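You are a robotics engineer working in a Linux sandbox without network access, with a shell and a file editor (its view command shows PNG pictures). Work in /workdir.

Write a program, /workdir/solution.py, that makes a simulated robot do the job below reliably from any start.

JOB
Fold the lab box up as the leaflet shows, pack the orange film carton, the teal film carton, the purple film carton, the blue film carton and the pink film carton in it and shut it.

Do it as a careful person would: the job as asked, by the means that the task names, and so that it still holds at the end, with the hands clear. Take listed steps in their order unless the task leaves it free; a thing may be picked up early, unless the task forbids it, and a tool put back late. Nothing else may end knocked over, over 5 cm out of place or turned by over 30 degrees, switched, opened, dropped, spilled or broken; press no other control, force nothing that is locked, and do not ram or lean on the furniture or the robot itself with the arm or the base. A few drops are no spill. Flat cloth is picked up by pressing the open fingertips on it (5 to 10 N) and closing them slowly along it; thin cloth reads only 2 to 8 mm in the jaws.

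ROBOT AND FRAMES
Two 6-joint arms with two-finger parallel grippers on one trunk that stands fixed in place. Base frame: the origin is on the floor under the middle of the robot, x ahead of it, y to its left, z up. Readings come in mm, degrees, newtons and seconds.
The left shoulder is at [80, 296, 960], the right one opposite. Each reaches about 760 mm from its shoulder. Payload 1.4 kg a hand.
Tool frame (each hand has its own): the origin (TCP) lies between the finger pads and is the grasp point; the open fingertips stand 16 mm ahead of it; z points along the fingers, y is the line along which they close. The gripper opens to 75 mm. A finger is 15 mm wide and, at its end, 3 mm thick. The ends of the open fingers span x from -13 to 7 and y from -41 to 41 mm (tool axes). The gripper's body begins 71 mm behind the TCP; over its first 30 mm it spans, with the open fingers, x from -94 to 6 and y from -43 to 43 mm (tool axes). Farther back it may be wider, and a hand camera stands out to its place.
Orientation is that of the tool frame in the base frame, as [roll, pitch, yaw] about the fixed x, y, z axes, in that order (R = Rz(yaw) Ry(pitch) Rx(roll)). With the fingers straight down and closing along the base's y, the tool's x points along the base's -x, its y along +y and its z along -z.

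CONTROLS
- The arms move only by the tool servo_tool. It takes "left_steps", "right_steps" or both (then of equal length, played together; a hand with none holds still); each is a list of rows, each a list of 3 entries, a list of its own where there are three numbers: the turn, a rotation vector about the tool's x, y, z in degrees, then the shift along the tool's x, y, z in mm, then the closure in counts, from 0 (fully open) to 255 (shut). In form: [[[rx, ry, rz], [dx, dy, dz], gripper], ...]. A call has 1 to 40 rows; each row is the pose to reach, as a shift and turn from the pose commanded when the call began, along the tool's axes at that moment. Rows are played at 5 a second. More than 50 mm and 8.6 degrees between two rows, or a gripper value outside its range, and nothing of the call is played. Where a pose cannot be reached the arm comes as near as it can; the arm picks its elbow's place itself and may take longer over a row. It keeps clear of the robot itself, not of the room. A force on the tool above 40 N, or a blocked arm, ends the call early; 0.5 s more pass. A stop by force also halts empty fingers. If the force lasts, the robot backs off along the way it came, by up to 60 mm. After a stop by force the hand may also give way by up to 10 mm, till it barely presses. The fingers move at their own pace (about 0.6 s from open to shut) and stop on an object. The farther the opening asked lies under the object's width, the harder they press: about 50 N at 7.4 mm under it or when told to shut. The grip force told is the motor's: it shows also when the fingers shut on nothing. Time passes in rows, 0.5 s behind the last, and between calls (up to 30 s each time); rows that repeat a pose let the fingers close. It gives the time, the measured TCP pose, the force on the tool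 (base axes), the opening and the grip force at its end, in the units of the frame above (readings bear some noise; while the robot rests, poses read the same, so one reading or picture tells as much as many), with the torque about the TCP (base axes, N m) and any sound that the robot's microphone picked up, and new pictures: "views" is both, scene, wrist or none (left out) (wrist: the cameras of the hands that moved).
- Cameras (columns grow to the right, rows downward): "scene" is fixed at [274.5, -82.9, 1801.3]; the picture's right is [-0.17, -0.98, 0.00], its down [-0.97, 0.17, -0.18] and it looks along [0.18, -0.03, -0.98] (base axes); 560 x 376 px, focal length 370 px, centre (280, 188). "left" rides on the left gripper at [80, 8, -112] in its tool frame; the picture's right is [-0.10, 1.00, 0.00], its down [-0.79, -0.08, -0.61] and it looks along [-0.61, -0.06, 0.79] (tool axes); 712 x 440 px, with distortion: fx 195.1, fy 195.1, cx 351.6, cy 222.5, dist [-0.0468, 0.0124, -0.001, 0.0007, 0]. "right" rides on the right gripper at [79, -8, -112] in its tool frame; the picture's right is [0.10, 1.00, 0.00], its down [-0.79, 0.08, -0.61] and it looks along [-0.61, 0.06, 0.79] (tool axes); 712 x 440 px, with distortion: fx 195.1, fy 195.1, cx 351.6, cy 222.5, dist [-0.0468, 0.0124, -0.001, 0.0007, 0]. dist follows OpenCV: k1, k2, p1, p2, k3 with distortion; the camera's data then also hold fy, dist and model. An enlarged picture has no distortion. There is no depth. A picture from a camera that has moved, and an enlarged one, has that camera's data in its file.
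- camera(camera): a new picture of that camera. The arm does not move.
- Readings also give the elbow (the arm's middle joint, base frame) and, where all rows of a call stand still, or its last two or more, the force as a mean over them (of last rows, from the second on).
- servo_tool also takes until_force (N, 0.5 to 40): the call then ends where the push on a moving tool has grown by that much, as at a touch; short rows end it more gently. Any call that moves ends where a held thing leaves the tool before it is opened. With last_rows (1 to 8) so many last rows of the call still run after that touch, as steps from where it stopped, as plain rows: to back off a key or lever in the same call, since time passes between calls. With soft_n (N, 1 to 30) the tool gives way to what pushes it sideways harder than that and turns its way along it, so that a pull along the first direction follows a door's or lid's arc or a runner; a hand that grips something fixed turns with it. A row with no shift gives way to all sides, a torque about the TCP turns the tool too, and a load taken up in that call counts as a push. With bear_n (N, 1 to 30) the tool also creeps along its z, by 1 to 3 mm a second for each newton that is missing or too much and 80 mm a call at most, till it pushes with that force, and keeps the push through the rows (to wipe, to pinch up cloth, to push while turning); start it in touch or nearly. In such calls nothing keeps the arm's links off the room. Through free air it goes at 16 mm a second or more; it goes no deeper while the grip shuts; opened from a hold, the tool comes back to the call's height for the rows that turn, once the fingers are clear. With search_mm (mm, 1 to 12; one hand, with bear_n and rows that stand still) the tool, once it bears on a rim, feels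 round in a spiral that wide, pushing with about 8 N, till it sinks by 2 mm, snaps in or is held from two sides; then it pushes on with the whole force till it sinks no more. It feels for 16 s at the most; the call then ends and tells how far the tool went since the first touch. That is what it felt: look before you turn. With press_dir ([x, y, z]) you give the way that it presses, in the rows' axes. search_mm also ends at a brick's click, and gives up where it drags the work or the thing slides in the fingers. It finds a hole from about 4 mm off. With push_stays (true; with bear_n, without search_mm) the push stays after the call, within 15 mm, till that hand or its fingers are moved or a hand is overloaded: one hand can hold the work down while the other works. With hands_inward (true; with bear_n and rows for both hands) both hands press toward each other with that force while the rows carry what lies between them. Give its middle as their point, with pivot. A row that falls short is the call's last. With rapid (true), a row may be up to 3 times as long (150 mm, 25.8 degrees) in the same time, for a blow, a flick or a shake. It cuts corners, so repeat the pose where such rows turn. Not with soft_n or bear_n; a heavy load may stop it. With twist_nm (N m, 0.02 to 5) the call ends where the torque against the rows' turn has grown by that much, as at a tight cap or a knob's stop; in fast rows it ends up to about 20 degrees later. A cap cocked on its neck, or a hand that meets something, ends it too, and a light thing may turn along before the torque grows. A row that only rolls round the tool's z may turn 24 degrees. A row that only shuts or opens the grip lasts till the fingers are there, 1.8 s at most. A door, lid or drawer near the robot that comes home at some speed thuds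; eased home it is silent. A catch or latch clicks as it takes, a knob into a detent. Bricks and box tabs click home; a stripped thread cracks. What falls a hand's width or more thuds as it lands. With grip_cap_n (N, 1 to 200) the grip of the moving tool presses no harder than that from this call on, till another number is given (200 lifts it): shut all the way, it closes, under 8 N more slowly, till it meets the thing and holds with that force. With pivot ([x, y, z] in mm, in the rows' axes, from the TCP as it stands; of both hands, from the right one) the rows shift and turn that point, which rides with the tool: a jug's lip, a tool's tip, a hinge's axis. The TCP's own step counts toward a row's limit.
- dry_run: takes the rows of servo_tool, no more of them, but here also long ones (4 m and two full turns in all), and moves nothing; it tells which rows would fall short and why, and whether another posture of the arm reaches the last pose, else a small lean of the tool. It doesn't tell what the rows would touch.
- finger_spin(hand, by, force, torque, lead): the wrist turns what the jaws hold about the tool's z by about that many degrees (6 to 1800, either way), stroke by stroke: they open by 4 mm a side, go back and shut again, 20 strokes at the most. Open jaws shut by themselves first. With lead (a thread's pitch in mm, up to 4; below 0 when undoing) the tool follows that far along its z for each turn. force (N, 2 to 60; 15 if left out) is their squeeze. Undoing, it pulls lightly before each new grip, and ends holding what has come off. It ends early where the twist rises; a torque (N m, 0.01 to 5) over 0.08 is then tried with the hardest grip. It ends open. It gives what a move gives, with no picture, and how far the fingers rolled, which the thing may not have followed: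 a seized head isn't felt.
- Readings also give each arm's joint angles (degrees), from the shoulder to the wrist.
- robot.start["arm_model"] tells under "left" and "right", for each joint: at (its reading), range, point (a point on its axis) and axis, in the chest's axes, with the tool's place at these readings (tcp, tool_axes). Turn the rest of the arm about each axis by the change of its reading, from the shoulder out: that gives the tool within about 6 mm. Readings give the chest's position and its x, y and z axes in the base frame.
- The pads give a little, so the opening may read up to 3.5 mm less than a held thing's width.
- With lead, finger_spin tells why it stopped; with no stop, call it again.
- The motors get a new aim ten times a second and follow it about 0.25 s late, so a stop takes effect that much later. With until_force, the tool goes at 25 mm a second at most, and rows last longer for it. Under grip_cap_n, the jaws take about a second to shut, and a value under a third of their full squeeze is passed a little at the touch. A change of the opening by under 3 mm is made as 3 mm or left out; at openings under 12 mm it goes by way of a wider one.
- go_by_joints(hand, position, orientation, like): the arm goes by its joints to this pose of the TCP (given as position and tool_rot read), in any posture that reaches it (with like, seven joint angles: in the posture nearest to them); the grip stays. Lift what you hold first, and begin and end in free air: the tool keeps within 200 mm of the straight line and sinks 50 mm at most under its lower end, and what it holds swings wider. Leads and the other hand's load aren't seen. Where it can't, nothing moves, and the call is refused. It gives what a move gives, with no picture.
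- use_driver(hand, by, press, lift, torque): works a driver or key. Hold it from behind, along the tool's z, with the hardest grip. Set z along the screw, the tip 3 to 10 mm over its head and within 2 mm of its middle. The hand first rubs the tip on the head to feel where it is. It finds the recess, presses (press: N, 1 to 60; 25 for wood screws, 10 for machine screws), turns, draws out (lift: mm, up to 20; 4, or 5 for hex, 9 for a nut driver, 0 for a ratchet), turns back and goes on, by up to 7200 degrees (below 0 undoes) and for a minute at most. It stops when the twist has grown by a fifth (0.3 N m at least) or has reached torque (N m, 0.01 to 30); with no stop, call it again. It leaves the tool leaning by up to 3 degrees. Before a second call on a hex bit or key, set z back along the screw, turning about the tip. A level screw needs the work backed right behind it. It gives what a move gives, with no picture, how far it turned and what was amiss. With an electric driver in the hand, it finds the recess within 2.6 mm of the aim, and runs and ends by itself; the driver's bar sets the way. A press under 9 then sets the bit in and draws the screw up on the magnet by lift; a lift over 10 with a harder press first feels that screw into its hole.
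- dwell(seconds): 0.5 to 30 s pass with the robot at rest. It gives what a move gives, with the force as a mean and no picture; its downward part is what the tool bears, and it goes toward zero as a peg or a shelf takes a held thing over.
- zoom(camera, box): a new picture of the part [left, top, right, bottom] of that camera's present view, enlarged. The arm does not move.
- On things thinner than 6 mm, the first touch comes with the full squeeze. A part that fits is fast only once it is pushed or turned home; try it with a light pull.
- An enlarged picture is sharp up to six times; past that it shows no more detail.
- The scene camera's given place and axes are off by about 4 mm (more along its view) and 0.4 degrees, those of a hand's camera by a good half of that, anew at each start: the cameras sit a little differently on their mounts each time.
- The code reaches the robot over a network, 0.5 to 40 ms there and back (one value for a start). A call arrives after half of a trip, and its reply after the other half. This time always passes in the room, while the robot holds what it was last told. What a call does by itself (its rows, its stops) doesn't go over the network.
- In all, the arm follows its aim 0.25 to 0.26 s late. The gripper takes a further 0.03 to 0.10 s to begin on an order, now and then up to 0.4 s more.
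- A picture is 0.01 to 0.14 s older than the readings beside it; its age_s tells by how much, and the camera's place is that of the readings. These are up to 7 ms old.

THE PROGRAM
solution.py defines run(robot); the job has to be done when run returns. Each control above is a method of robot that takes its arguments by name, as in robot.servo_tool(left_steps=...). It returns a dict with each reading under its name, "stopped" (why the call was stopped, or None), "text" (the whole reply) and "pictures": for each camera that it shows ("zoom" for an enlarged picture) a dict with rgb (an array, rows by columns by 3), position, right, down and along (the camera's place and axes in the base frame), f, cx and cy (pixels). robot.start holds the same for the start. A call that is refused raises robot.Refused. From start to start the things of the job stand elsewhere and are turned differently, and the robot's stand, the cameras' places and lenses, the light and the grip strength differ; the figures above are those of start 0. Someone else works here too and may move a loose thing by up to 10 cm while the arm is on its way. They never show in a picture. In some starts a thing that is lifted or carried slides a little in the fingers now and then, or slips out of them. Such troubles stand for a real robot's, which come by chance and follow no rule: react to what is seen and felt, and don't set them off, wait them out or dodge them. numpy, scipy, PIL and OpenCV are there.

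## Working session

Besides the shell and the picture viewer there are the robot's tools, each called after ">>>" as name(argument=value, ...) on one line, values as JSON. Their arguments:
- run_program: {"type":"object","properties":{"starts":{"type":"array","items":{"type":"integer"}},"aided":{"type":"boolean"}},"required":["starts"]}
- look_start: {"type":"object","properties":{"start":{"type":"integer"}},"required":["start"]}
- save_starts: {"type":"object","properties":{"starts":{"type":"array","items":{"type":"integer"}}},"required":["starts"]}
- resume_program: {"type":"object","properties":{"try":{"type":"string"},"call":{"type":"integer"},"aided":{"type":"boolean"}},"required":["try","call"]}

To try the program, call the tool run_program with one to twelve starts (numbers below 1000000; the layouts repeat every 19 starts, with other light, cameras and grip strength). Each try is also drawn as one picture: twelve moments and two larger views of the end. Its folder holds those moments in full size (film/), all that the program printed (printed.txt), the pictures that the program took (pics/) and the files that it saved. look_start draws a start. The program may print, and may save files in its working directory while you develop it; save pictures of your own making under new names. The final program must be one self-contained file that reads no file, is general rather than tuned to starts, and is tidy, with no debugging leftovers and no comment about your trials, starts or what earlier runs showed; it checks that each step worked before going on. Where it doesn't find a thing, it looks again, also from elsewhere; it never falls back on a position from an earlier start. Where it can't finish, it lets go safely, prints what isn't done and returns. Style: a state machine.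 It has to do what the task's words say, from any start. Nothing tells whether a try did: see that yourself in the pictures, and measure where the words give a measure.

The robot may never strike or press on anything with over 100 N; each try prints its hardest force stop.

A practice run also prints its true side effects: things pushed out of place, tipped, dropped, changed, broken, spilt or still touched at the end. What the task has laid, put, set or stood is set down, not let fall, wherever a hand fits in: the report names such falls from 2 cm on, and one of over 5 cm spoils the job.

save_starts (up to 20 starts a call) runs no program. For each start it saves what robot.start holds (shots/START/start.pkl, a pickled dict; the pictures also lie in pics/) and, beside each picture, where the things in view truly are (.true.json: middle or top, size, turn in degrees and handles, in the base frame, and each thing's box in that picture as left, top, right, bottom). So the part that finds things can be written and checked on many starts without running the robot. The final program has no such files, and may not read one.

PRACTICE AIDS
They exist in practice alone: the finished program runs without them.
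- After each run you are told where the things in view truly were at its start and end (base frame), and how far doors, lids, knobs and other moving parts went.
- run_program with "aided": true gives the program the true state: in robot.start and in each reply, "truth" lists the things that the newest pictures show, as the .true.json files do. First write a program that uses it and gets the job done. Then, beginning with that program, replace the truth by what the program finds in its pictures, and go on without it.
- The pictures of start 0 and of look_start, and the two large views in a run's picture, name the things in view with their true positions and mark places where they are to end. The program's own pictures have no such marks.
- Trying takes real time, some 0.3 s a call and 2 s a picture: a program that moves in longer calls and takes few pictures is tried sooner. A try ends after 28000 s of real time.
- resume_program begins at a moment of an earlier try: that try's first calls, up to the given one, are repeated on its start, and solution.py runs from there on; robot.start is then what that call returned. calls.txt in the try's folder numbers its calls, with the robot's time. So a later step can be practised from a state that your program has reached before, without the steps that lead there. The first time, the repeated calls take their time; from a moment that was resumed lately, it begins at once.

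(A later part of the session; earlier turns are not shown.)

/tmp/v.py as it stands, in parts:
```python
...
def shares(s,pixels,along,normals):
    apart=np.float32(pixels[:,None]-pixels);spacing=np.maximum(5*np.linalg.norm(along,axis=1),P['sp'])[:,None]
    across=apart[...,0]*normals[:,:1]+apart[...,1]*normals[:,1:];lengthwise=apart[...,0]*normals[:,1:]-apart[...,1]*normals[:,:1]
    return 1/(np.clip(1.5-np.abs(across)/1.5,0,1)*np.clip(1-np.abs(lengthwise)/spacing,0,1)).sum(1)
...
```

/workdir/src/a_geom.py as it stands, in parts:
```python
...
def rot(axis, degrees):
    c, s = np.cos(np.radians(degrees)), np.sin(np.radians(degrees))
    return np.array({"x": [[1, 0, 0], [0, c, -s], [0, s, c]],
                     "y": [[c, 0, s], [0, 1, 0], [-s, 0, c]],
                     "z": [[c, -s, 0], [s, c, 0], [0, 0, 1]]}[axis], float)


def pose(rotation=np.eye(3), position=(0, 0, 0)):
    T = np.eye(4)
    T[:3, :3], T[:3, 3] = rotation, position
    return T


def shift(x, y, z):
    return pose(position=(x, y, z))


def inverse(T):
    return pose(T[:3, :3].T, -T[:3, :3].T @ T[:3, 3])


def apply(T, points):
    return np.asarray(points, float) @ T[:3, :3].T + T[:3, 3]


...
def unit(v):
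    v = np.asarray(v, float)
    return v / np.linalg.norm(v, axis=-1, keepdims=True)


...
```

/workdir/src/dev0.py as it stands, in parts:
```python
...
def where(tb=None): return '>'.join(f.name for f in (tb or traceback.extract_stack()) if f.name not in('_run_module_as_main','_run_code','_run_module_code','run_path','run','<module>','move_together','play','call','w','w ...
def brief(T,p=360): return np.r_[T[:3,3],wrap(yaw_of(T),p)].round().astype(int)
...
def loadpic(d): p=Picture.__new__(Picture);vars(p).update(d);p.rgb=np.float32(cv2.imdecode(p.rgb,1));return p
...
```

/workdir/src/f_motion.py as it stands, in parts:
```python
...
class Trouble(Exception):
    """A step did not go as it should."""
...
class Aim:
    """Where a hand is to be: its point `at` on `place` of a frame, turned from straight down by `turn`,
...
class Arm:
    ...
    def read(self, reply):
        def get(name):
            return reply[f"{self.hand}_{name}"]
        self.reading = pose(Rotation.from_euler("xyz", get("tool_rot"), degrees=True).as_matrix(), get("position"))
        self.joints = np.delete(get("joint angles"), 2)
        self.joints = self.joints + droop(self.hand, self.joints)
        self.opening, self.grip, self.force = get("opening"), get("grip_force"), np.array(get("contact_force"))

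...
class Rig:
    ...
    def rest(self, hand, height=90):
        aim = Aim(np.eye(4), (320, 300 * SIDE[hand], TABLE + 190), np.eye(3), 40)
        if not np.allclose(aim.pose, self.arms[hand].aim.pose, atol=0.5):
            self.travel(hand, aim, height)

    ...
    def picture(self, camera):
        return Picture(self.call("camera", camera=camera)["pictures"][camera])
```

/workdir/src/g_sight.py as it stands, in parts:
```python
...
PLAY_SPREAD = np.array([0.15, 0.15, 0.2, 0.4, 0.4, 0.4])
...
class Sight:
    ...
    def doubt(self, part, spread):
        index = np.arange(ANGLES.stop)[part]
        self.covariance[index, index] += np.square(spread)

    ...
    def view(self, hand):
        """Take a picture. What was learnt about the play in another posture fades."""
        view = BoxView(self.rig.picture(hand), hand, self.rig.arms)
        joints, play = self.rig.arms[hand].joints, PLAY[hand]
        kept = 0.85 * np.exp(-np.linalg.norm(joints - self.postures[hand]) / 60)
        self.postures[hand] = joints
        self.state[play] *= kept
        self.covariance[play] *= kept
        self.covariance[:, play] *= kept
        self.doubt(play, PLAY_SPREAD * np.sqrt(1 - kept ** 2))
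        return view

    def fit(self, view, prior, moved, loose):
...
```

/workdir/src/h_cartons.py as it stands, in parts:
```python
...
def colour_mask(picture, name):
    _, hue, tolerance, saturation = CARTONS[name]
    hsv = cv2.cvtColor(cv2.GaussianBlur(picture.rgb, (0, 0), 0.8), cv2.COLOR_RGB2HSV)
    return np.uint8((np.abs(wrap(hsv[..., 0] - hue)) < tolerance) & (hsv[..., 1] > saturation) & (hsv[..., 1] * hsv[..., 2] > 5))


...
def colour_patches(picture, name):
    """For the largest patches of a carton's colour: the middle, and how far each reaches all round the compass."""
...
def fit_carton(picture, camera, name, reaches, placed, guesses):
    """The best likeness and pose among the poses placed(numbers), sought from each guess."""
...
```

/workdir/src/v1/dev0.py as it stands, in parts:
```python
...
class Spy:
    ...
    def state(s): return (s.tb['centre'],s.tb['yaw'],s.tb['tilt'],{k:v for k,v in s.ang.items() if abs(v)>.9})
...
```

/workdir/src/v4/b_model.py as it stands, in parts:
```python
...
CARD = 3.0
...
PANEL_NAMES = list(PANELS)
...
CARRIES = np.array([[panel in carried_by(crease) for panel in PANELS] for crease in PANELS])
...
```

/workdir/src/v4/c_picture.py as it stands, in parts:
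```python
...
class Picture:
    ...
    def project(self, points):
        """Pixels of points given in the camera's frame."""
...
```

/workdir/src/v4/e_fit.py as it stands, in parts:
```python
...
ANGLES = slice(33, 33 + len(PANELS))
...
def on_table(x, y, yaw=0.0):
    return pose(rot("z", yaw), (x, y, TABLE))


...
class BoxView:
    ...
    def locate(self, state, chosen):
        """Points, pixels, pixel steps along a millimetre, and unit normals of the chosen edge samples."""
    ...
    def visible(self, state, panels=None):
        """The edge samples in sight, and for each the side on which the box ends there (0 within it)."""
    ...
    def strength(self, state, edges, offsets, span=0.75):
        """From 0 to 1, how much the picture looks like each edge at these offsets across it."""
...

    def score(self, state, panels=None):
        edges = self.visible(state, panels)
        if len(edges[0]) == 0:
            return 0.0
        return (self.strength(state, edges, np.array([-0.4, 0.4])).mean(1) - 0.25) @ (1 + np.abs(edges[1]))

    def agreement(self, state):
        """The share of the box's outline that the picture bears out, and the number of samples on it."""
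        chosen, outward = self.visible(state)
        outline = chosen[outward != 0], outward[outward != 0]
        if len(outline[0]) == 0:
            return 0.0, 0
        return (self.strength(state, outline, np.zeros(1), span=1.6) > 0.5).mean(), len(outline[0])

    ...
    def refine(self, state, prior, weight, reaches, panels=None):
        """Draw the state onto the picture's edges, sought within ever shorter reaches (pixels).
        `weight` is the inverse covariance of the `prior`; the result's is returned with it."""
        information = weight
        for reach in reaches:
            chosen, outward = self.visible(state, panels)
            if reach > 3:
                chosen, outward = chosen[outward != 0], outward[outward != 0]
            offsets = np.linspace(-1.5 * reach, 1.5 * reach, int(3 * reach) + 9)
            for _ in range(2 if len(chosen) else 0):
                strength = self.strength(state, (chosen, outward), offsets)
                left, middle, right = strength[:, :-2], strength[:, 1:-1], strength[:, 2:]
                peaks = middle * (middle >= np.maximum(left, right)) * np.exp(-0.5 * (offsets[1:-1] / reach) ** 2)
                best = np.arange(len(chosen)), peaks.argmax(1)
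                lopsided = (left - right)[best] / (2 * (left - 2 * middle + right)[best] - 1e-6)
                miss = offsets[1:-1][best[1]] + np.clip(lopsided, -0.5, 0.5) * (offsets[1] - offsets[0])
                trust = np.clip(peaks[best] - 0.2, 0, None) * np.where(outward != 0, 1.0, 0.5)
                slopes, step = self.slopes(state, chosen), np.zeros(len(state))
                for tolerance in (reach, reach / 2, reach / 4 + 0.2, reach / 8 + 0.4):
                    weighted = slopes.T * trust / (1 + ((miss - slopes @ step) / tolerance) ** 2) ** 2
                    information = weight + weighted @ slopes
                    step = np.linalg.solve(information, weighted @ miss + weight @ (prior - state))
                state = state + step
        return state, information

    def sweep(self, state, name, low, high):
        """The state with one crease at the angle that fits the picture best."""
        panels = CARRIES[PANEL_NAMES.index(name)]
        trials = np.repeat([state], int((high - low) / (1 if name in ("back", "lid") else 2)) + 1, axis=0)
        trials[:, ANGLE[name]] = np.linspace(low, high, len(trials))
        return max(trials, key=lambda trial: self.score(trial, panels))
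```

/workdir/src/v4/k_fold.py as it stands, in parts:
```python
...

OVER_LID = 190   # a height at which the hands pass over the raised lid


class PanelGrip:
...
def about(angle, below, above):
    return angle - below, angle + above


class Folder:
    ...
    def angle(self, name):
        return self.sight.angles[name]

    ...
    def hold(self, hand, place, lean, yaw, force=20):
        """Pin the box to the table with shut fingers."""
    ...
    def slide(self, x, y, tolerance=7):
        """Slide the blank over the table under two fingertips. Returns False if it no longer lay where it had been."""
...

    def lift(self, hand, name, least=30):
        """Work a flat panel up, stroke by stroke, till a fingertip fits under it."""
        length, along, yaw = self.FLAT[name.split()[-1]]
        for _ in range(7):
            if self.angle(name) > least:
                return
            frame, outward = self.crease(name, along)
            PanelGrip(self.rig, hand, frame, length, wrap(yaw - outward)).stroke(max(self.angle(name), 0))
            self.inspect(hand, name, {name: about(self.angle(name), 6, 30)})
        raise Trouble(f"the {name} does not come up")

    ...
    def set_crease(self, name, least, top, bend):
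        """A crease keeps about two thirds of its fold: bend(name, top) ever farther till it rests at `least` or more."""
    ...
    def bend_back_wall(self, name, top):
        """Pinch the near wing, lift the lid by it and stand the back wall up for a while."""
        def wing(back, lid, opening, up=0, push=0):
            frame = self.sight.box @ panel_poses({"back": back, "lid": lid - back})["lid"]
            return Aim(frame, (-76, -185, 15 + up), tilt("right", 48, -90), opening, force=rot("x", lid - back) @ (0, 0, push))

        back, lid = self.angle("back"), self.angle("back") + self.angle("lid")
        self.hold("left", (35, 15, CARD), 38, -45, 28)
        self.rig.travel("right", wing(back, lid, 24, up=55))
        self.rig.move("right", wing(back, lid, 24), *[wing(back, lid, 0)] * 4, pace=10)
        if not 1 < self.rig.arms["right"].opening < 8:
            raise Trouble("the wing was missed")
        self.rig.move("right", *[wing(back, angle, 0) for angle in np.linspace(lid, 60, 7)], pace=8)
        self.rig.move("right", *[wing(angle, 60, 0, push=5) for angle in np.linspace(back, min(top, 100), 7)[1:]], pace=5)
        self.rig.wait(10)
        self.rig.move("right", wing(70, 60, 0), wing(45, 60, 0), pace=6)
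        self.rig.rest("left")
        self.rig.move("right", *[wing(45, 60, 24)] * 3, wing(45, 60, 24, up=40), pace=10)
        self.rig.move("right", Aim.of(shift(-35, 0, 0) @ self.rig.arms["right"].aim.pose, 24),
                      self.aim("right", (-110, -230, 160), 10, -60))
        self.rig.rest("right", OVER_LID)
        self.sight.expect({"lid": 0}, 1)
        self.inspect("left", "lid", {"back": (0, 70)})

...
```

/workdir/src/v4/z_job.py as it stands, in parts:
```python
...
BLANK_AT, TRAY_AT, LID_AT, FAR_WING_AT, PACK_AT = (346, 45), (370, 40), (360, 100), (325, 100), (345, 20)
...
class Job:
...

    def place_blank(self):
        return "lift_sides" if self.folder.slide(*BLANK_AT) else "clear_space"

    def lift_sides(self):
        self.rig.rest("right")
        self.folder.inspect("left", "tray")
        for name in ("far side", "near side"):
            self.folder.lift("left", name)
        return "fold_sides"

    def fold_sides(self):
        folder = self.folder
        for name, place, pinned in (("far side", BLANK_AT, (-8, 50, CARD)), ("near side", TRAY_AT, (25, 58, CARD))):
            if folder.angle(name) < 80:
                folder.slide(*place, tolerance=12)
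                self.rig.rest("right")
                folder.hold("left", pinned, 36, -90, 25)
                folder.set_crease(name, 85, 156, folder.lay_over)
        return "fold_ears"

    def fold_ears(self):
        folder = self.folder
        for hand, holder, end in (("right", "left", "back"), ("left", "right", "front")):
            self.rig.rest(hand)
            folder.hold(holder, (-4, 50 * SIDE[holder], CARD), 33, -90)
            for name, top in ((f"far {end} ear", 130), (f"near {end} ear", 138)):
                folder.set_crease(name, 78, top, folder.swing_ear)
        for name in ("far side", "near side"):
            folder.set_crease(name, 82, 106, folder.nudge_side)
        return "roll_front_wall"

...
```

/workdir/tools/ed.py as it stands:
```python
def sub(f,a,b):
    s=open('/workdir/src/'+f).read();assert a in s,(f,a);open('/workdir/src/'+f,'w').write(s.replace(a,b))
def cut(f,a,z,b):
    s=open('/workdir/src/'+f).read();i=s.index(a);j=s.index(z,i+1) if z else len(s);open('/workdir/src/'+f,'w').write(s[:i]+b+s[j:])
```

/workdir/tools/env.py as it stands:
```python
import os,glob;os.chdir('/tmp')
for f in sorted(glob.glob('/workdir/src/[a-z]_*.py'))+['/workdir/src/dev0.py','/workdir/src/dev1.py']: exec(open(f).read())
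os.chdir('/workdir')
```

```bash
cd /workdir; cat tools/dry.py; cat src/dev0.py | cut -c1-220; cat mk lg; nproc
```

```text
exec(open('/workdir/tools/env.py').read())
import types
LAY=pickle.load(open('view/layouts.pkl','rb'));FULL=sys.argv[1]=='full'
seen={};LOW=[]
def log(*a):
    if a[0]=='  TIGHT':
        for n,v in a[2].items(): seen.setdefault(a[3],{})[n]=min(v,seen.get(a[3],{}).get(n,0))
def setarm(a,T,o): a.joints=joints_for(a.hand,T)[0];a.reading=T;a.opening=max(o,HELD[0]);a.grip=30
HELD=[2.5]
HP=np.array([(x,y,z) for x,y,z in FINGER]);HP=np.array([a+(b-a)*s for a in HP for b in HP for s in(0,.25,.5)])
PP=np.array([(x,y,z) for x in(-94,14) for y in(-56,56) for z in range(-58,-160,-8)]+[(112,y,z) for y in(-24,24) for z in(-100,-120,-145)])
def _play(self,rows,options):
    for row in rows:
        for h,(T,aim) in row.items():
            if FULL:
                P=apply(aim.pose,np.vstack([PP]+[(HP+(0,aim.opening/2,0))*(1,s,1) for s in(1,-1)]))
                if PHASE[0]: LOW.append(P[P[:,2]<783])
            if any(f.name=='travel' for f in traceback.extract_stack()) and any_inside(hand_solids(aim.pose,aim.opening,True),edge_points(JOB.sight.state),1) and apply(aim.pose,TIP)[2]>770: seen.setdefault(where(),{})['BOX']=1
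    for h,(T,aim) in rows[-1].items():
        a=self.arms[h];a.command,a.aim=T,aim;setarm(a,shift(0,0,max(0,-1-tip_height(aim.pose,aim.opening)))@aim.pose,aim.opening)
    if options.get('grip_cap_n')==12: self.clicks+=1
    if 'grip_cap_n' in options: HELD[0]=33 if options['grip_cap_n']<12 else 2.5;a.opening=max(aim.opening,HELD[0])
Rig.call=lambda *a,**k:{'stopped':None,'text':''}
def look(self,hand,loose=None,*a,**k):
    w=where()
    for n in loose or {}:
        self.state[ANGLE[n]]=min(self.angles[n]+14,40) if 'lift>' in w else {'flap':62,'back':33,'lid':0 if 'bend' in w else 65,'inner':7}.get(n,90)
    return True
Sight.look=look;Packer.check_box=lambda *a:0
Packer.camera_view=lambda *a:(0,0);Packer.in_hand=lambda s,h,n,held:held
def sightings(p,c,n): return [(1,JOB.packer.cartons[n])]
PHASE=[0];S=types.SimpleNamespace(n=0)
wrapm(Job,'lift_sides',None,lambda s:PHASE.__setitem__(0,1));wrapm(Job,'pack',None,lambda s:PHASE.__setitem__(0,0))
wrapm(Packer,'move',None,lambda s,n,g,sp:out.append('%s:%s%d%s'%(n[:2],g.hand[0],g.cost,brief(sp)[[0,1,3]])));wrapm(Packer,'pack',None,lambda s,n,g,t:out.append('%s:%s%d'%(n[:2].upper(),g.hand[0],g.cost)))
def wd(self): out.append('TROUBLE %s'%sys.exc_info()[1]);raise Halt
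Job.withdraw=wd
if not FULL:
    def skip(self):
        self.sight.state[PLACE]=*PACK_AT,0;self.sight.state[ANGLES]=90;self.sight.expect({'floor':0,'back':33,'lid':0,'flap':62});out.append('|')
        for h in HANDS: self.rig.arms[h].aim=Aim(np.eye(4),(320,300*SIDE[h],930),np.eye(3),40);self.rig.arms[h].command=self.rig.arms[h].aim.pose;setarm(self.rig.arms[h],self.rig.arms[h].aim.pose,40)
        return 'pack'
    Job.lift_sides=skip;Job.shut=lambda s:'done'
_print=print
for s in map(int,sys.argv[2:] or range(19)):
    R=types.SimpleNamespace(start=pickle.load(open('shots/%d/start.pkl'%s,'rb')));JOB=Job(R);L=LAY[s];out=[];t0=time.time()
    for h in HANDS: a=JOB.rig.arms[h];setarm(a,pose(DOWN,(320,300*SIDE[h],946)),40);a.forget_command()
    JOB.sight.state[PLACE]=*L['lab box'][0][:2],wrap(L['lab box'][1]-180)
    JOB.packer.cartons={n:on_table(*L[n+' film carton'][0][:2],L[n+' film carton'][1]) for n in CARTONS}
    f=glob.glob('view/table_%d.pkl'%s);C=np.array([T[:2,3] for T in JOB.packer.cartons.values()])
    JOB.packer.table=types.SimpleNamespace(**pickle.load(open(f[0],'rb'))) if f else types.SimpleNamespace(obstacles=np.zeros((0,3)),free=(GRID[...,0]>250)&(GRID[...,0]<max(585,np.sort(C[:,0])[-2]+20))&(GRID[...,1]<375)&(GRID[...,1]>min(-250,C[:,1].min()-20)))
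    print=lambda *a:None
    try: JOB.run('clear_space')
    except Halt: pass
    print=_print;print(s,*out,'%.0fs'%(time.time()-t0))
    for k,v in seen.items(): print('    ',k,v)
    seen.clear()
if FULL:
    P=np.vstack(LOW)
    print([(y,*np.percentile(P[abs(P[:,1]-y)<20,0],(0,100)).astype(int).tolist()) for y in range(-400,440,40) if (abs(P[:,1]-y)<20).any()],P[:,1].min(),P[:,1].max())

import pickle, time, sys, os, traceback, copy
np.set_printoptions(precision=1,suppress=True,linewidth=200)
LOG=open('log.txt','w');VERB=0;STOP=FROM=None;FATAL=True;PICKS=30
def log(*a): print(*a,file=LOG,flush=True)
NAMES={'left side':'far side','right side':'near side','front wall':'front','wall top':'rim','inner wall':'inner','back wall':'back','lid flap':'flap','lid':'lid','left lid wing':'far wing','right lid wing':'near wing','
def ab(n): return n if ' ' not in n else ''.join(w[0] for w in n.split()).upper()
class Spy:
    def __init__(s,robot): s.r=robot;s.start=robot.start;s.Refused=robot.Refused;s.n=0;s.t=0;s.ang={};s.things={};s.seen=[];s.G=np.eye(4);s.note(robot.start)
    def note(s,r):
        s.t=r.get('time_s',s.t)
        if r.get('truth'): s.seen=[NAMES[t['name'][8:]] for t in r['truth'] if t['name'][8:] in NAMES]
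        for t in r.get('truth',[]):
            s.things[t['name']]=t
            if t['name'][8:] in NAMES: s.ang[NAMES[t['name'][8:]]]=t['now']
    def true(s,n):
        t=s.things.get(n if n=='lab box' else n+' film carton')
        return np.eye(4) if t is None else s.G@pose(rot('z',t['yaw']-180),t['centre'][:2]+[t['foot_top_z'][0]])
    def __getattr__(s,f):
        def call(**k):
            r=getattr(s.r,f)(**k);s.n+=1;s.note(r)
            for l in r['text'].split('\n'):
                if not l.startswith(('stops so','time','left_','right_','chest','left joints','right joints')) and f not in('camera','zoom','dry_run'): log('  TEXT',s.n,l.replace('the commanded pose is now the measured o
            return r
        return call
def where(tb=None): return '>'.join(f.name for f in (tb or traceback.extract_stack()) if f.name not in('_run_module_as_main','_run_code','_run_module_code','run_path','run','<module>','move_together','play','call','w','w
def brief(T,p=360): return np.r_[T[:3,3],wrap(yaw_of(T),p)].round().astype(int)
def wrapm(cls,name,after=None,before=None):
    f=getattr(cls,name)
    def w(self,*a,**k):
        if before: before(self,*a,**k)
        r=f(self,*a,**k)
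        if after: after(self,r,*a,**k)
        return r
    setattr(cls,name,w)
def flat(o):
    if isinstance(o,(Job,Rig,Sight,Folder,Packer,Arm,Aim,TableMap)): return ('OBJ',type(o).__name__,{k:flat(v) for k,v in vars(o).items() if k not in('robot','last') and not(k in('rig','sight') and not isinstance(o,Job))
    return {k:flat(v) for k,v in o.items()} if isinstance(o,dict) else o
def unflat(o):
    if isinstance(o,tuple) and len(o)==3 and isinstance(o[0],str) and o[0]=='OBJ':
        c=globals()[o[1]];x=c.__new__(c);vars(x).update({k:unflat(v) for k,v in o[2].items()});return x
    return {k:unflat(v) for k,v in o.items()} if isinstance(o,dict) else o
def save(tag,say=1):
    pickle.dump((flat(JOB),{k:v for k,v in vars(S).items() if k not in('r','start','Refused')},tag),open('st_%d.pkl'%S.n,'wb'));tag and say and log('#',tag,S.n,'t=%d'%S.t)
def restore(f,robot):
    global S,JOB
    j,s,tag=pickle.load(open(f,'rb'));S=Spy(robot);vars(S).update(s);JOB=unflat(j);JOB.rig.robot=S
    for o in(JOB.sight,JOB.folder,JOB.packer): o.rig=JOB.rig
    JOB.folder.sight=JOB.packer.sight=JOB.sight;return tag
class Halt(Exception): pass
def overlay(view,state,k=2):
    im=cv2.resize(np.clip(255*(view.picture.rgb/np.percentile(view.picture.rgb,98))**.7,0,255).astype(np.uint8),None,fx=k,fy=k,interpolation=cv2.INTER_CUBIC)
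    e=view.visible(state)
    if len(e[0]):
        u=view.locate(state,e[0])[1];g=view.strength(state,e,np.array([0.]))[:,0]
        for p,o,v in zip(u,e[1],g): cv2.circle(im,tuple(np.int32(((p+.5)*k-.5)*8)),7,((0,255,0) if o else (0,200,255)) if v>.4 else ((255,0,0) if o else (0,0,255)),-1,cv2.LINE_AA,3)
    return im
def packpic(p): return {**vars(p),'rgb':cv2.imencode('.png',p.rgb.astype(np.uint8))[1]}
def loadpic(d): p=Picture.__new__(Picture);vars(p).update(d);p.rgb=np.float32(cv2.imdecode(p.rgb,1));return p
def load_look(f):
    import types
    d=pickle.load(open(f,'rb'))
    return BoxView(loadpic(d['p']),d['hand'],{h:types.SimpleNamespace(joints=q,opening=o,mount=d['mount']) for h,(q,o) in d['postures'].items()}),d
def instrument():
    pre={}
    def b(self,hand,*a,**k): pre.update(prior=self.state.copy(),cov=self.covariance.copy(),old=dict(self.postures),args=(a,k))
    def a(self,ok,hand,loose=None,*a,**k):
        view,state=self.last;loose=loose or {}
        pickle.dump(dict(pre,pic=0,p=packpic(view.picture),hand=hand,mount=view.mount,postures=view.postures,state=state,ang=dict(S.ang),seen=S.seen,things=S.things,G=S.G,where=where()),open('look_%d.pkl'%S.n,'wb'))
        g,n=view.agreement(state);d=brief(inverse(S.true('lab box'))@on_table(*state[PLACE]))[[0,1,3]]*bool(S.things)
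        bad=['%s %.0f/%s'%(ab(k),state[ANGLE[k]],'%.0f'%S.ang[k] if k in S.seen else '?') for k in PANELS if k in loose or k in S.seen and abs(state[ANGLE[k]]-S.ang[k])>6 and k not in('rim','inner')]
        if VERB or bad or g<.7 or not ok or (abs(d).max()>6 and 'survey' not in where()): log('  look',S.n,hand[0],'' if ok else 'NO','%.2f'%g,n,d if abs(d).max()>3 else '',*bad)
    wrapm(Sight,'look',a,b)
    def enter(name):
        def f(self):
            if name=='clear_space' and S.things and np.allclose(S.G,np.eye(4)): log(' box',(brief(self.sight.box)-brief(S.true('lab box')))[[0,1,3]],*[(brief(T)-brief(S.true(n)))[:2] for n,T in self.packer.cartons.items(
            save(name) if name!=pre.get('st') else save(name,0);pre['st']=name
            if name==STOP: raise Halt
        return f
    for n in 'clear_space place_blank lift_sides fold_sides fold_ears roll_front_wall square_back_ears crease_lid raise_back_wall pack shut'.split(): wrapm(Job,n,None,enter(n))
    def tr(self):
        e=sys.exc_info()[1];log('TROUBLE',S.n,e,where(traceback.extract_tb(e.__traceback__)) if e else '')
        if FATAL: raise Halt
    wrapm(Job,'withdraw',None,tr)
    wrapm(Folder,'lay_over',None,lambda s,n,t:log(' lay',ab(n),round(t)))
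    wrapm(Folder,'swing_ear',None,lambda s,n,t:log(' ear',ab(n),round(t)))
    wrapm(Packer,'pick',lambda s,r,n,g:r is None and log('  -> no','%.1f'%s.rig.arms[g.hand].opening),lambda s,n,g:log(' pick',S.n,n,g.hand[0],'cost',g.cost,brief(s.cartons[n])))
    def put(s,r,h,n,held,lo,fin):
        if S.things: S.camera(camera=h)
        e=brief(inverse(fin)@S.true(n),180)*bool(S.things)
        if not r or abs(e).max()>6: log('  put',S.n,r,brief(fin),e)
    wrapm(Packer,'put',put)
    def ih(s,r,h,n,held):
        a=s.rig.arms[h];pickle.dump(dict(p=packpic(pre['pic']),mount=a.mount,name=n,held=held,tool=a.pose,true=S.true(n),t=S.things.get(n+' film carton'),opening=a.opening),open('hand_%d.pkl'%S.n,'wb'))
        D=inverse(held)@r;e=brief(inverse(a.pose@r)@S.true(n),180)*bool(S.things)
        if abs(e).max()>7 or abs(D[:3,3]).max()>5 or S.things and S.things[n+' film carton']['tilt']>4: log('  held',S.n,D[:3,3],turn_of(D[:3,:3]).round(),*((brief(inverse(a.pose@r)@S.true(n),180),S.things[n+' film carto
    def cv(s,r,h):
        a=s.rig.arms[h];pickle.dump(dict(p=packpic(r[0]),camera=r[1],tool=a.pose,opening=a.opening,things=S.things,G=S.G,cartons=s.cartons,where=where(),state=s.sight.state),open('cam_%d.pkl'%S.n,'wb'))
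    wrapm(Packer,'camera_view',cv)
    wrapm(Packer,'search',None,lambda s,n:n and log(' search',*n))
    def sj(s,h,o,rows=4,**k):
        if k.get('grip_cap_n')==8: log(' -> z%.0f,%.0f'%(tip_height(s.arms[h].aim.pose,s.arms[h].opening),(s.arms[h].pose-s.arms[h].aim.pose)[2,3]))
    wrapm(Rig,'set_jaws',None,sj)
    def cap(s,*a):
        pre['picks']=pre.get('picks',0)+1
        if pre['picks']>PICKS: raise Halt
    wrapm(Packer,'pick',None,cap)
    wrapm(Rig,'picture',lambda s,r,c:pre.update(pic=r));wrapm(Packer,'in_hand',ih)
def run(robot):
    global S,JOB
    import glob;instrument()
    try:
        if not FROM: S=Spy(robot);JOB=Job(S);JOB.run()
        else:
            f='/workdir/runs/%s/st_%s.pkl'%tuple(FROM.split('@'));tag=restore(f,robot);JOB.rig.wait(.5);go(tag)
    except Halt: pass
    except Exception as e: log('CRASH',repr(e)[:300],[(f.name,f.lineno) for f in traceback.extract_tb(e.__traceback__)][1:])
    if S.things: S.camera(camera='scene')
    log('END',S.n,'t=%d'%S.t,*['%s %.0f'%(ab(k),v) for k,v in S.ang.items() if abs(v)>2])
def go(tag): JOB.run(tag)
#!/bin/bash
# ./mk 'STOP="x";FROM="074_start5@100"' [extra.py]
cd /workdir; cat src/[a-z]_*.py src/dev0.py src/dev1.py > solution.py; echo "$1" >> solution.py; [ -n "$2" ] && cat src/$2.py >> solution.py; python3 -m py_compile solution.py
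#!/usr/bin/env python3
# ./lg [NNN|NNN_startK] [maxchars] [from-state]
import sys,glob,re,os,collections
os.chdir('/workdir');n=sys.argv[1] if len(sys.argv)>1 and sys.argv[1]!='.' else sorted(os.listdir('runs'))[-1][:3]
cap=int(sys.argv[2]) if len(sys.argv)>2 else 1100
for d in sorted(glob.glob('runs/%s*'%n)):
    if '_' in n and not d.endswith(n): continue
    if not os.path.exists(d+'/log.txt'): print('==',d,'no log');continue
    o='';cnt=collections.Counter();on=len(sys.argv)<4;seen=collections.Counter()
    for l in open(d+'/log.txt'):
        l=re.sub(r'\s+',' ',l.strip()).replace('[ ','[');m=re.match(r'look \d+ . (0\.9\d|1\.00) \d+ ([A-Za-z].*)',l)
        if l.startswith('#'):
            if cnt: o+=' {'+', '.join('%s x%d'%kv for kv in cnt.items())+'}'
            cnt.clear();seen.clear()
            on=on or sys.argv[3] in l
        if not on: cnt.clear();continue
        l=l.replace('go>','').replace('the held thing left the tool; CPM','LEFT').replace('stopped in row','row')
        l=l.replace('; the commanded pose is now the measured one','').replace('; CPM','').replace('(the readings are from after the stop)','').replace('the force on the tool passed its limit','FORCE').replace(' hand)',')')
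        if l.startswith('TROUBLE') and 'row' in l: o+=' TROUBLE';continue
        if l.startswith('TIGHT'): cnt['TIGHT '+'/'.join(re.findall(r"'(\w+)'",l))+' '+l.split()[-1].split('>')[-1]]+=1
        elif 'out of reach' in l and l.startswith('TEXT'): cnt[('MEET ' if 'meet' in l else 'reach ')+l.split()[-1].split('>')[-1]]+=1
        elif m:
            bad=[x for x in re.findall(r'(\w+) (-?\d+)/(-?\d+|\?)',m[2]) if x[2]!='?' and abs(int(x[1])-int(x[2]))>5]
            o+=' '+(m[2] if bad or cap>3000 else '.')+(';' if bad or cap>3000 else '')
        elif re.match('(lay|ear) ',l): o+=' >'+l.split()[2]
        elif l.startswith('pick'): o+=' '+l.replace('cost ','c').replace(' 740','').replace('pick ','')+';'
        elif l.startswith('#'): o+='\n'+re.sub(r' t=\d+','',l)
        else:
            k=l.split()[0];seen[k]+=1
            if k=='look' and seen[k]>3 and cap<=3000: cnt['look']+=1
            else: o+=(' ' if l.startswith('->') else '\n')+l
    if cnt: o+=' {'+', '.join('%s x%d'%kv for kv in cnt.items())+'}'
    if len(o)>cap: o=o[:cap*2//5]+' …… '+o[-cap*3//5:]
    print('== '+d[5:]+o)
2
```

```bash
cd /workdir; cat > /tmp/e.py <<'E'
exec(open('/workdir/tools/ed.py').read())
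cut('e_fit','    def score(self','    def agreement','''    def shares(self, state, chosen):
        """Edge samples that fall on one another in the picture share one vote."""
        _, pixels, along, normals = self.locate(state, chosen)
        apart, spacing = pixels[:, None] - pixels, np.maximum(5 * np.linalg.norm(along, axis=1, keepdims=True), 4)
        across, lengthwise = (np.abs(apart @ axes[..., None])[..., 0] for axes in (normals, unit(along)))
        return 1 / (np.clip(1.5 - across / 1.5, 0, 1) * np.clip(1 - lengthwise / spacing, 0, 1)).sum(1)

    def score(self, state):
        edges = self.visible(state)
        if len(edges[0]) == 0:
            return 0.0
        return (self.strength(state, edges, np.array([-0.4, 0.4])).mean(1) - 0.25) @ self.shares(state, edges[0])

''')
sub('e_fit',"np.where(outward != 0, 1.0, 0.5)","np.where(outward != 0, 1.0, 0.5) * self.shares(state, chosen)")
sub('e_fit',"        panels = CARRIES[PANEL_NAMES.index(name)]\n        trials","        trials")
sub('e_fit',"key=lambda trial: self.score(trial, panels))","key=self.score)")
E
cat tools/ed.py; python3 /tmp/e.py; grep -n "def score" -A8 src/e_fit.py; python3 tools/replay.py '' 107_8 107_2 107_7 107_4 107_11
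python3 tools/replay.py '
_v=Sight.view
def view(self,hand):
    self.doubt(ANGLES,1*(abs(self.state[ANGLES])>8)*(self.covariance.diagonal()[ANGLES]>.003))
    return _v(self,hand)
Sight.view=view' 107_8 107_2 107_7 107_4 107_11
```

```text
def sub(f,a,b):
    s=open('/workdir/src/'+f).read();assert a in s,(f,a);open('/workdir/src/'+f,'w').write(s.replace(a,b))
def cut(f,a,z,b):
    s=open('/workdir/src/'+f).read();i=s.index(a);j=s.index(z,i+1) if z else len(s);open('/workdir/src/'+f,'w').write(s[:i]+b+s[j:])
87:    def score(self, state, panels=None):
88-        edges = self.visible(state, panels)
89-        if len(edges[0]) == 0:
90-            return 0.0
91-        return (self.strength(state, edges, np.array([-0.4, 0.4])).mean(1) - 0.25) @ (1 + np.abs(edges[1]))
92-
93-    def agreement(self, state):
94-        """The share of the box's outline that the picture bears out, and the number of samples on it."""
95-        chosen, outward = self.visible(state)
107_8 box rms [2.7 4.3 0.4] max [7 12 1] ang 3.3 >5:4/55 stale>5:9 share 0.943 0.1s | 1127:[3 -12 0] 1054:[3 -12 0] 1118:[3 -12 0] 1190:[3 -12 0] 1183:[3 -12 0]
107_2 box rms [1.7 2. 0.5] max [5 5 1] ang 5.5 >5:13/51 stale>5:51 share 0.925 0.1s | 649:FW -4/14 889:flap 79/66 713:FW 90/103 662:FW 11/23 341:NS 98/86
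107_7 box rms [1.5 2.2 0.4] max [4 7 1] ang 5.3 >5:9/46 stale>5:28 share 0.966 0.1s | 585:NW 76/94 652:FW 18/33 689:FW 90/103 638:FW 7/20 706:[-2 7 0]
107_4 box rms [3.2 0.7 0.3] max [5 1 1] ang 8.5 >5:1/8 stale>5:0 share 0.981 0.1s | 214:FS 24/0 296:[5 1 0] 282:[5 1 0]
107_11 box rms [1.6 1.4 0.4] max [3 2 1] ang 2.3 >5:0/3 stale>5:0 share 0.962 0.1s | 
107_8 box rms [2.7 1.3 0.4] max [7 4 1] ang 3.2 >5:4/55 stale>5:3 share 0.965 0.1s | 818:FW 89/103 465:NS 99/85 280:[7 1 0] 289:[7 2 0] 234:[7 0 1]
107_2 box rms [1.6 1.7 0.5] max [4 5 1] ang 5.8 >5:12/51 stale>5:35 share 0.932 0.1s | 676:FW 15/35 662:FW 6/23 713:FW 90/103 889:flap 78/66 891:flap 78/66
107_7 box rms [1.5 1.2 0.4] max [4 4 1] ang 4.9 >5:9/46 stale>5:12 share 0.970 0.1s | 585:NW 76/94 689:FW 90/103 307:NS 99/87 638:FW 10/20 625:FW 2/13
107_4 box rms [3.2 0.7 0.3] max [5 1 1] ang 8.5 >5:1/8 stale>5:0 share 0.981 0.1s | 214:FS 24/0 296:[5 1 0] 282:[5 1 0]
107_11 box rms [1.6 1.4 0.4] max [3 2 1] ang 2.3 >5:0/3 stale>5:0 share 0.962 0.1s | Traceback (most recent call last):
  File "/tmp/e.py", line 2, in <module>
    cut('e_fit','    def score(self','    def agreement','''    def shares(self, state, chosen):
    ~~~^^^^^^^^^^^^^^^^^^^^^^^^^^^^^^^^^^^^^^^^^^^^^^^^^^^^^^^^^^^^^^^^^^^^^^^^^^^^^^^^^^^^^^^^^
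            """Edge samples that fall on one another in the picture share one vote."""
            ^^^^^^^^^^^^^^^^^^^^^^^^^^^^^^^^^^^^^^^^^^^^^^^^^^^^^^^^^^^^^^^^^^^^^^^^^^
    ...<10 lines>...
    
    
    ''')
    ^^^^
  File "<string>", line 4, in cut
FileNotFoundError: [Errno 2] No such file or directory: '/workdir/src/e_fit'
```

```bash
cd /workdir; sed -i "s/'e_fit'/'e_fit.py'/" /tmp/e.py; python3 /tmp/e.py; python3 tools/replay.py '' 107_8 107_2 107_7 107_4
python3 tools/replay.py '
_v=Sight.view
def view(self,hand):
    self.doubt(ANGLES,1*(abs(self.state[ANGLES])>8)*(self.covariance.diagonal()[ANGLES]>.003))
    return _v(self,hand)
Sight.view=view' 107_8 107_2 107_7 107_4
```

```text
107_8 box rms [2.2 1.1 0.4] max [6 4 1] ang 1.8 >5:1/55 stale>5:19 share 0.969 0.2s | 894:[6 1 0] 317:[6 2 0] 303:[6 2 0] 882:[5 0 0] 289:[5 2 0]
107_2 box rms [1.5 2.3 0.4] max [5 9 1] ang 3.6 >5:5/51 stale>5:23 share 0.938 0.2s | 889:flap 80/66 891:flap 78/66 862:[2 -9 0] 873:[1 -8 1] 850:[-1 -7 0]
107_7 box rms [1.1 1.1 0.4] max [3 2 1] ang 3.0 >5:3/46 stale>5:3 share 0.976 0.2s | 307:NBE 2/-13 307:NS 95/87 681:FW 91/85
107_4 box rms [3.4 0.8 0.3] max [5 1 1] ang 2.5 >5:0/8 stale>5:0 share 0.982 0.1s | 296:[5 1 0] 282:[5 1 0] 256:[5 1 0] 242:[5 1 0] 270:[5 1 0]
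107_8 box rms [2.1 1.2 0.4] max [6 4 1] ang 1.8 >5:1/55 stale>5:0 share 0.970 0.2s | 317:[6 2 0] 303:[6 2 0] 289:[5 2 0] 280:[5 2 0] 894:[5 0 0]
107_2 box rms [1.3 1.5 0.4] max [4 4 1] ang 3.0 >5:4/51 stale>5:21 share 0.945 0.2s | 889:flap 77/66 891:flap 75/66 262:NS 6/14 365:NS 82/76
107_7 box rms [1.2 1.1 0.4] max [3 3 1] ang 3.0 >5:3/46 stale>5:2 share 0.976 0.2s | 307:NBE 0/-13 307:NS 95/87 681:FW 92/85
107_4 box rms [3.4 0.8 0.3] max [5 1 1] ang 2.5 >5:0/8 stale>5:0 share 0.982 0.1s | 296:[5 1 0] 282:[5 1 0] 256:[5 1 0] 242:[5 1 0] 270:[5 1 0]
```

```bash
cd /workdir; cat > /tmp/e.py <<'E'
exec(open('/workdir/tools/ed.py').read())
sub('g_sight.py','"""Take a picture. What was learnt about the play in another posture fades."""','"""Take a picture. What was learnt about the play in another posture fades, and folded creases creep."""')
sub('g_sight.py',"        self.doubt(play, PLAY_SPREAD * np.sqrt(1 - kept ** 2))\n","        self.doubt(play, PLAY_SPREAD * np.sqrt(1 - kept ** 2))\n        self.doubt(ANGLES, 1.0 * (np.abs(self.state[ANGLES]) > 8))\n")
cut('z_job.py','    def place_blank','    def fold_ears','''    def place_blank(self):
        return "fold_sides" if self.folder.slide(*BLANK_AT) else "clear_space"

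    def fold_sides(self):
        """Each side in turn is slid to where the hands get at it, worked up off the table and creased."""
        folder = self.folder
        for name, place, pinned in (("far side", BLANK_AT, (-8, 50, CARD)), ("near side", TRAY_AT, (25, 58, CARD))):
            flat = folder.angle(name) <= LIFTED
            if folder.angle(name) > 78:
                continue
            if folder.slide(*place, tolerance=7 if flat else 12):
                self.rig.rest("right")
                if flat:
                    folder.lift("left", name)
                else:
                    folder.hold("left", pinned, 36, -90, 25)
                    folder.set_crease(name, 85, 156, folder.lay_over)
            return "fold_sides"
        return "fold_ears"

''')
sub('k_fold.py',"OVER_LID = 190   # a height at which the hands pass over the raised lid\n","OVER_LID = 190   # a height at which the hands pass over the raised lid\nLIFTED = 30      # the angle from which a fingertip fits under a panel\n")
sub('k_fold.py',"name, least=30):","name, least=LIFTED):")
sub('k_fold.py',"{name: about(self.angle(name), 6, 30)})\n        raise Trouble(f\"the {name} does not come","{name: (0, self.angle(name) + 30)})\n        raise Trouble(f\"the {name} does not come")
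sub('k_fold.py',"""        length, along, yaw = self.FLAT[name.split()[-1]]
        for _ in range(7):""","""        length, along, yaw = self.FLAT[name.split()[-1]]
        for _ in range(8):""")
sub('k_fold.py',"""            return Aim(frame, (-76, -185, 15 + up), tilt""","""            x = -76 - 25 * np.cos(np.radians(self.angle("near wing"))) * (up > 0)
            return Aim(frame, (x, -185, 15 + up), tilt""")
sub('k_fold.py',"wing(back, lid, 24, up=55))","wing(back, lid, 40, up=55))")
sub('k_fold.py',"""wing(back, lid, 24), *[wing(back, lid, 0)] * 4""","""wing(back, lid, 40, up=15), wing(back, lid, 40), *[wing(back, lid, 0)] * 5""")
sub('dev0.py',' lift_sides','')
E
python3 /tmp/e.py; sed -i 's/lift_sides/fold_sides/g' tools/dry.py; cat tools/cam.py; sed -n 30,80p src/h_cartons.py; ./lg 107_start19 1500; ls runs/107_start19/cam_* | head -20 | tr '\n' ' '
```

```text
exec(open('/workdir/tools/env.py').read())
# cam.py run:call:name ...
ims=[]
for a in sys.argv[1:]:
    r,c,n=a.split(':');d=pickle.load(open('runs/%s/cam_%s.pkl'%(r.replace('_','_start'),c),'rb'));p=loadpic(d['p']);cam=d['camera']
    t=d['things'][n+' film carton'];true=pose(rot('z',t['yaw']),t['centre'][:2]+[t['foot_top_z'][0]])
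    ss=sightings(p,cam,n);print(a,'true',brief(true,180),[('%.2f'%l,brief(T,180)) for l,T in ss],'tool',d['tool'][:3,3].round(),d['opening'])
    k=2.5;im=cv2.resize(np.clip(255*(p.rgb/np.percentile(p.rgb,98))**.7,0,255).astype(np.uint8),None,fx=k,fy=k,interpolation=cv2.INTER_CUBIC)
    for T,col in [(true,(255,0,0))]+[(T,(0,255,0)) for l,T in ss]:
        for u in p.project(apply(inverse(cam)@T,CUBE*CARTONS[n][0])): cv2.circle(im,tuple(np.int32(u*k+k/2)),2,col,-1)
    u=p.project(apply(inverse(cam)@true,(0,0,15)))*k;x,y=int(np.clip(u[0],200,712*k-200)),int(np.clip(u[1],180,440*k-180))
    ims.append(im[y-180:y+180,x-200:x+200,::-1])
while len(ims)%3: ims.append(ims[0]*0)
cv2.imwrite('view/m.png',np.vstack([np.hstack(ims[i:i+3]) for i in range(0,len(ims),3)]))
    return [(contour[:, 0].mean(0), (contour[:, 0] @ COMPASS.T).max(0) + 0.8)
            for contour in sorted(contours, key=cv2.contourArea)[-3:] if cv2.contourArea(contour) > 50]


def overhang(picture, camera, name, T, reaches):
    """By how many pixels a carton at T would stand out beyond a patch."""
    corners = picture.project(apply(inverse(camera) @ T, CUBE * CARTONS[name][0]))
    return (corners @ COMPASS.T).max(0) - reaches


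def likeness(excess, reaches):
    """From 0 to 1. A carton may be partly hidden or in glare, but it cannot be smaller than its patch."""
    tolerance = 0.8 + 0.05 * reaches.mean()
    return np.exp(-(excess / tolerance) ** 2).mean() * np.exp(-(min(excess.min(), 0) / (3 * tolerance)) ** 2)


def fit_carton(picture, camera, name, reaches, placed, guesses):
    """The best likeness and pose among the poses placed(numbers), sought from each guess."""
    def misfit(numbers):
        excess = overhang(picture, camera, name, placed(numbers), reaches)
        return np.where(excess < 0, excess, np.sqrt(np.log1p(excess ** 2)))

    T = placed(min((least_squares(misfit, guess, max_nfev=25, ftol=1e-3) for guess in guesses), key=lambda fit: fit.cost).x)
    return likeness(overhang(picture, camera, name, T, reaches), reaches), T


def sightings(picture, camera, name, base=0.0):
    """Likeness and pose for each patch, taken as that carton lying `base` mm above the table."""
    found = []
    for middle, reaches in colour_patches(picture, name):
        ray = camera[:3, :3] @ picture.rays(middle)[0]
        way = (TABLE + base + CARTONS[name][0][2] / 2 - camera[2, 3]) / min(ray[2], -0.01)
        x, y, _ = camera[:3, 3] + way * ray
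        if way < 650:
            found.append(fit_carton(picture, camera, name, reaches, lambda p: on_table(*p) @ shift(0, 0, base),
                                    [(x, y, yaw) for yaw in (-50, 10, 70)]))
    return found


def find_carton(views, name):
    """The pose on which several (picture, camera) agree best, or None."""
    found = [sighting for picture, camera in views for sighting in sightings(picture, camera, name)]
    support = [like + sum(other ** 2 for other, U in found if distance(T, U) < 12) for like, T in found]
    return found[np.argmax(support)][1] if max(support, default=0) > 0.9 else None
== 107_start19
box [1 0 0] [0 0] [-4 -2] [-2 1] [-3 1] [-4 7]
# clear_space 66 66 blue r c28 [559 -57 19]; -> no 61.0 69 blue r c15 [521 -111 19]; -> z17,-5 89 teal l c42 [627 187 90]; -> z-4,2
held 100 [0. 0. 0.] [0. 0. 0.] [-2 -1 2 -1] 7
held 104 [2.1 0. 0. ] [0. 0. 0.] [-2 2 -3 -1] 6 112 purple l c28 [602 59 5]; -> z-2,8 134 pink r c116 [723 -173 38]; -> z-7,3
TEXT 146 row 5 (right): LEFT clear_space>pick TROUBLE
search pink 173 pink r c134 [733 -180 46]; -> no 72.0
search pink 198 pink r c134 [733 -181 45]; -> no 72.0
search pink 223 pink r c134 [736 -182 45]; -> no 72.0
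search pink 248 pink r c134 [734 -181 46]; -> no 72.0
search pink 273 pink r c134 [735 -181 45]; -> no 72.0
search pink 298 pink r c134 [733 -181 46]; -> no 72.0
search pink 323 pink r c134 [735 -182 45]; -> no 72.0
search pink 348 pink r c134 [735 -181 44]; -> no 72.0
search pink 373 pink r c134 [733 -181 43]; -> no 72.0
search pink 398 pink r c134 [726 -176 37]; -> no 72.0
search pink 423 pink r c134 [733 -181 44]; -> no 72.0
search pink 448 pink r c134 [733 -182 45]; -> no 72.0
search pink 473 pink r c134 [734 -181 45]; -> no 72.0
search pink 498 pink r c134 [734 -182 48]; -> no 72.0
search pink 523 pink r c134 [734 -180 45]; -> no 72.0
search pink 548 pink r c134 [734 -184 45]; -> no 72.0
search pink 573 pink r c134 [733 -182 44]; -> no 72.0
search pink
END 599 t=844
runs/107_start19/cam_115.pkl runs/107_start19/cam_139.pkl runs/107_start19/cam_156.pkl runs/107_start19/cam_159.pkl runs/107_start19/cam_162.pkl runs/107_start19/cam_167.pkl runs/107_start19/cam_170.pkl runs/107_start19/cam_173.pkl runs/107_start19/cam_176.pkl runs/107_start19/cam_181.pkl runs/107_start19/cam_184.pkl runs/107_start19/cam_187.pkl runs/107_start19/cam_192.pkl runs/107_start19/cam_195.pkl runs/107_start19/cam_198.pkl runs/107_start19/cam_201.pkl runs/107_start19/cam_206.pkl runs/107_start19/cam_209.pkl runs/107_start19/cam_212.pkl runs/107_start19/cam_217.pkl 
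```

```bash
cd /workdir; python3 tools/cam.py 107_19:139:pink 107_19:176:pink 107_19:198:pink
```

```text
107_19:139:pink true [ 727 -180  740   44] [('0.61', array([ 719, -179,  740,   43]))] tool [ 680. -180.  824.] 69.1
107_19:176:pink true [ 729 -183  740   42] [('0.20', array([ 721, -196,  740,  -47]))] tool [ 690. -191.  822.] 72.0
107_19:198:pink true [ 729 -183  740   42] [('0.26', array([ 738, -190,  740,    4])), ('0.28', array([ 754, -176,  740,  -25]))] tool [412. -57. 944.] 75.0
```

View /workdir/view/m.png

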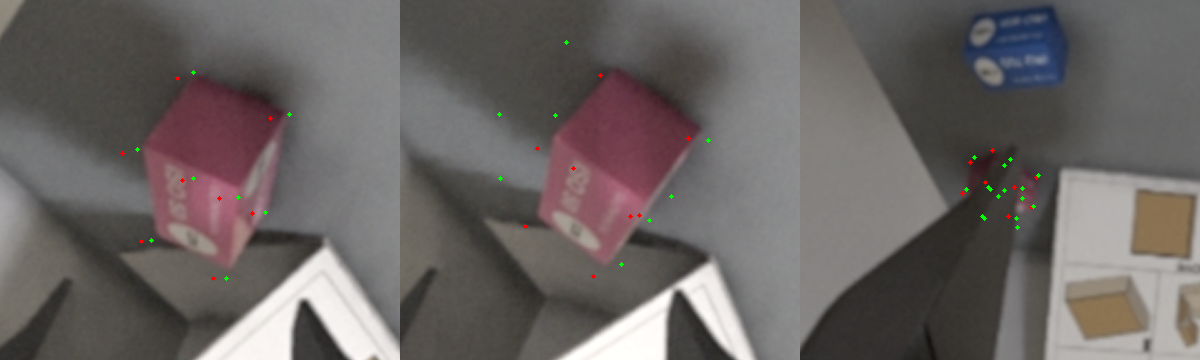

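```bash
cd /workdir; cat > /tmp/m.py <<'E'
exec(open('/workdir/tools/env.py').read())
ims=[]
for c in (139,176):
    d=pickle.load(open('runs/107_start19/cam_%d.pkl'%c,'rb'));p=loadpic(d['p']);cam=d['camera']
    t=d['things']['pink film carton'];true=pose(rot('z',t['yaw']),t['centre'][:2]+[t['foot_top_z'][0]]);print(t['tilt'])
    u=p.project(apply(inverse(cam)@true,(0,0,15))).astype(int);sl=np.s_[u[1]-55:u[1]+55,u[0]-55:u[0]+55]
    hsv=cv2.cvtColor(cv2.GaussianBlur(p.rgb,(0,0),.8),cv2.COLOR_RGB2HSV)
    ims+=[colour_mask(p,'pink')[sl]*255,np.clip(hsv[...,1]*400,0,255)[sl]]
    m,r=colour_patches(p,'pink')[-1]
    for free in (0,1):
        l,T=fit_carton(p,cam,'pink',r,lambda q:on_table(*q[:3])@shift(0,0,free*q[3]),[(727,-180,44,.1)]);print(l,brief(T))
cv2.imwrite('view/m.png',cv2.resize(np.hstack(ims).astype(np.uint8),None,fx=2,fy=2))
E
python3 /tmp/m.py; cat tools/camfit.py
```

```text
0
0.613854169475033 [ 719 -179  740   43]
0.9138255071059617 [ 726 -177  733   44]
0
0.6124871013332007 [ 722 -186  740   42]
0.9152779456578661 [ 728 -182  733   42]
exec(open('/workdir/tools/env.py').read())
import types
def camfit(f):
    d=pickle.load(open(f,'rb'));p=loadpic(d['p']);cam=d['camera'];th=d['things']
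    tr={n:pose(rot('z',th[n+' film carton']['yaw']),th[n+' film carton']['centre'][:2]+[th[n+' film carton']['foot_top_z'][0]]) for n in CARTONS}
    mount=inverse(d['tool'])@cam;h='left' if mount[1,3]>0 else 'right';st=d['state'].copy();err=st[OFFSET[h]]
    q=joints_for(h,d['tool'],err)[0];st[PLAY[h]]=0
    obs=[]
    for n,T in tr.items():
        for mid,r in colour_patches(p,n):
            if np.linalg.norm(p.project(apply(inverse(cam)@T,(0,0,15)))-mid)<25: obs.append((n,r))
    def res(x):
        c=forward(h,q+x,err)@mount;o=[x*.15]
        for n,r in obs:
            e=overhang(p,c,n,tr[n],r);o.append(np.where(e<0,e,np.sqrt(np.log1p(e**2))))
        return np.concatenate(o)
    r=least_squares(res,np.zeros(6)+.01,loss='soft_l1');U=forward(h,q+r.x,err)
    print(f[5:].replace('start','').replace('cam_','')[:-4],h[0],len(obs),q.round().astype(int),'dq',r.x,'dT',(U-d['tool'])[:3,3].round(),turn_of(U[:3,:3]@d['tool'][:3,:3].T),round(r.cost))
for a in sys.argv[1:]:
    for f in sorted(glob.glob('runs/%s*/cam_*.pkl'%a),key=lambda f:(f.split('/')[1],int(f.split('_')[-1][:-4]))): camfit(f)
```

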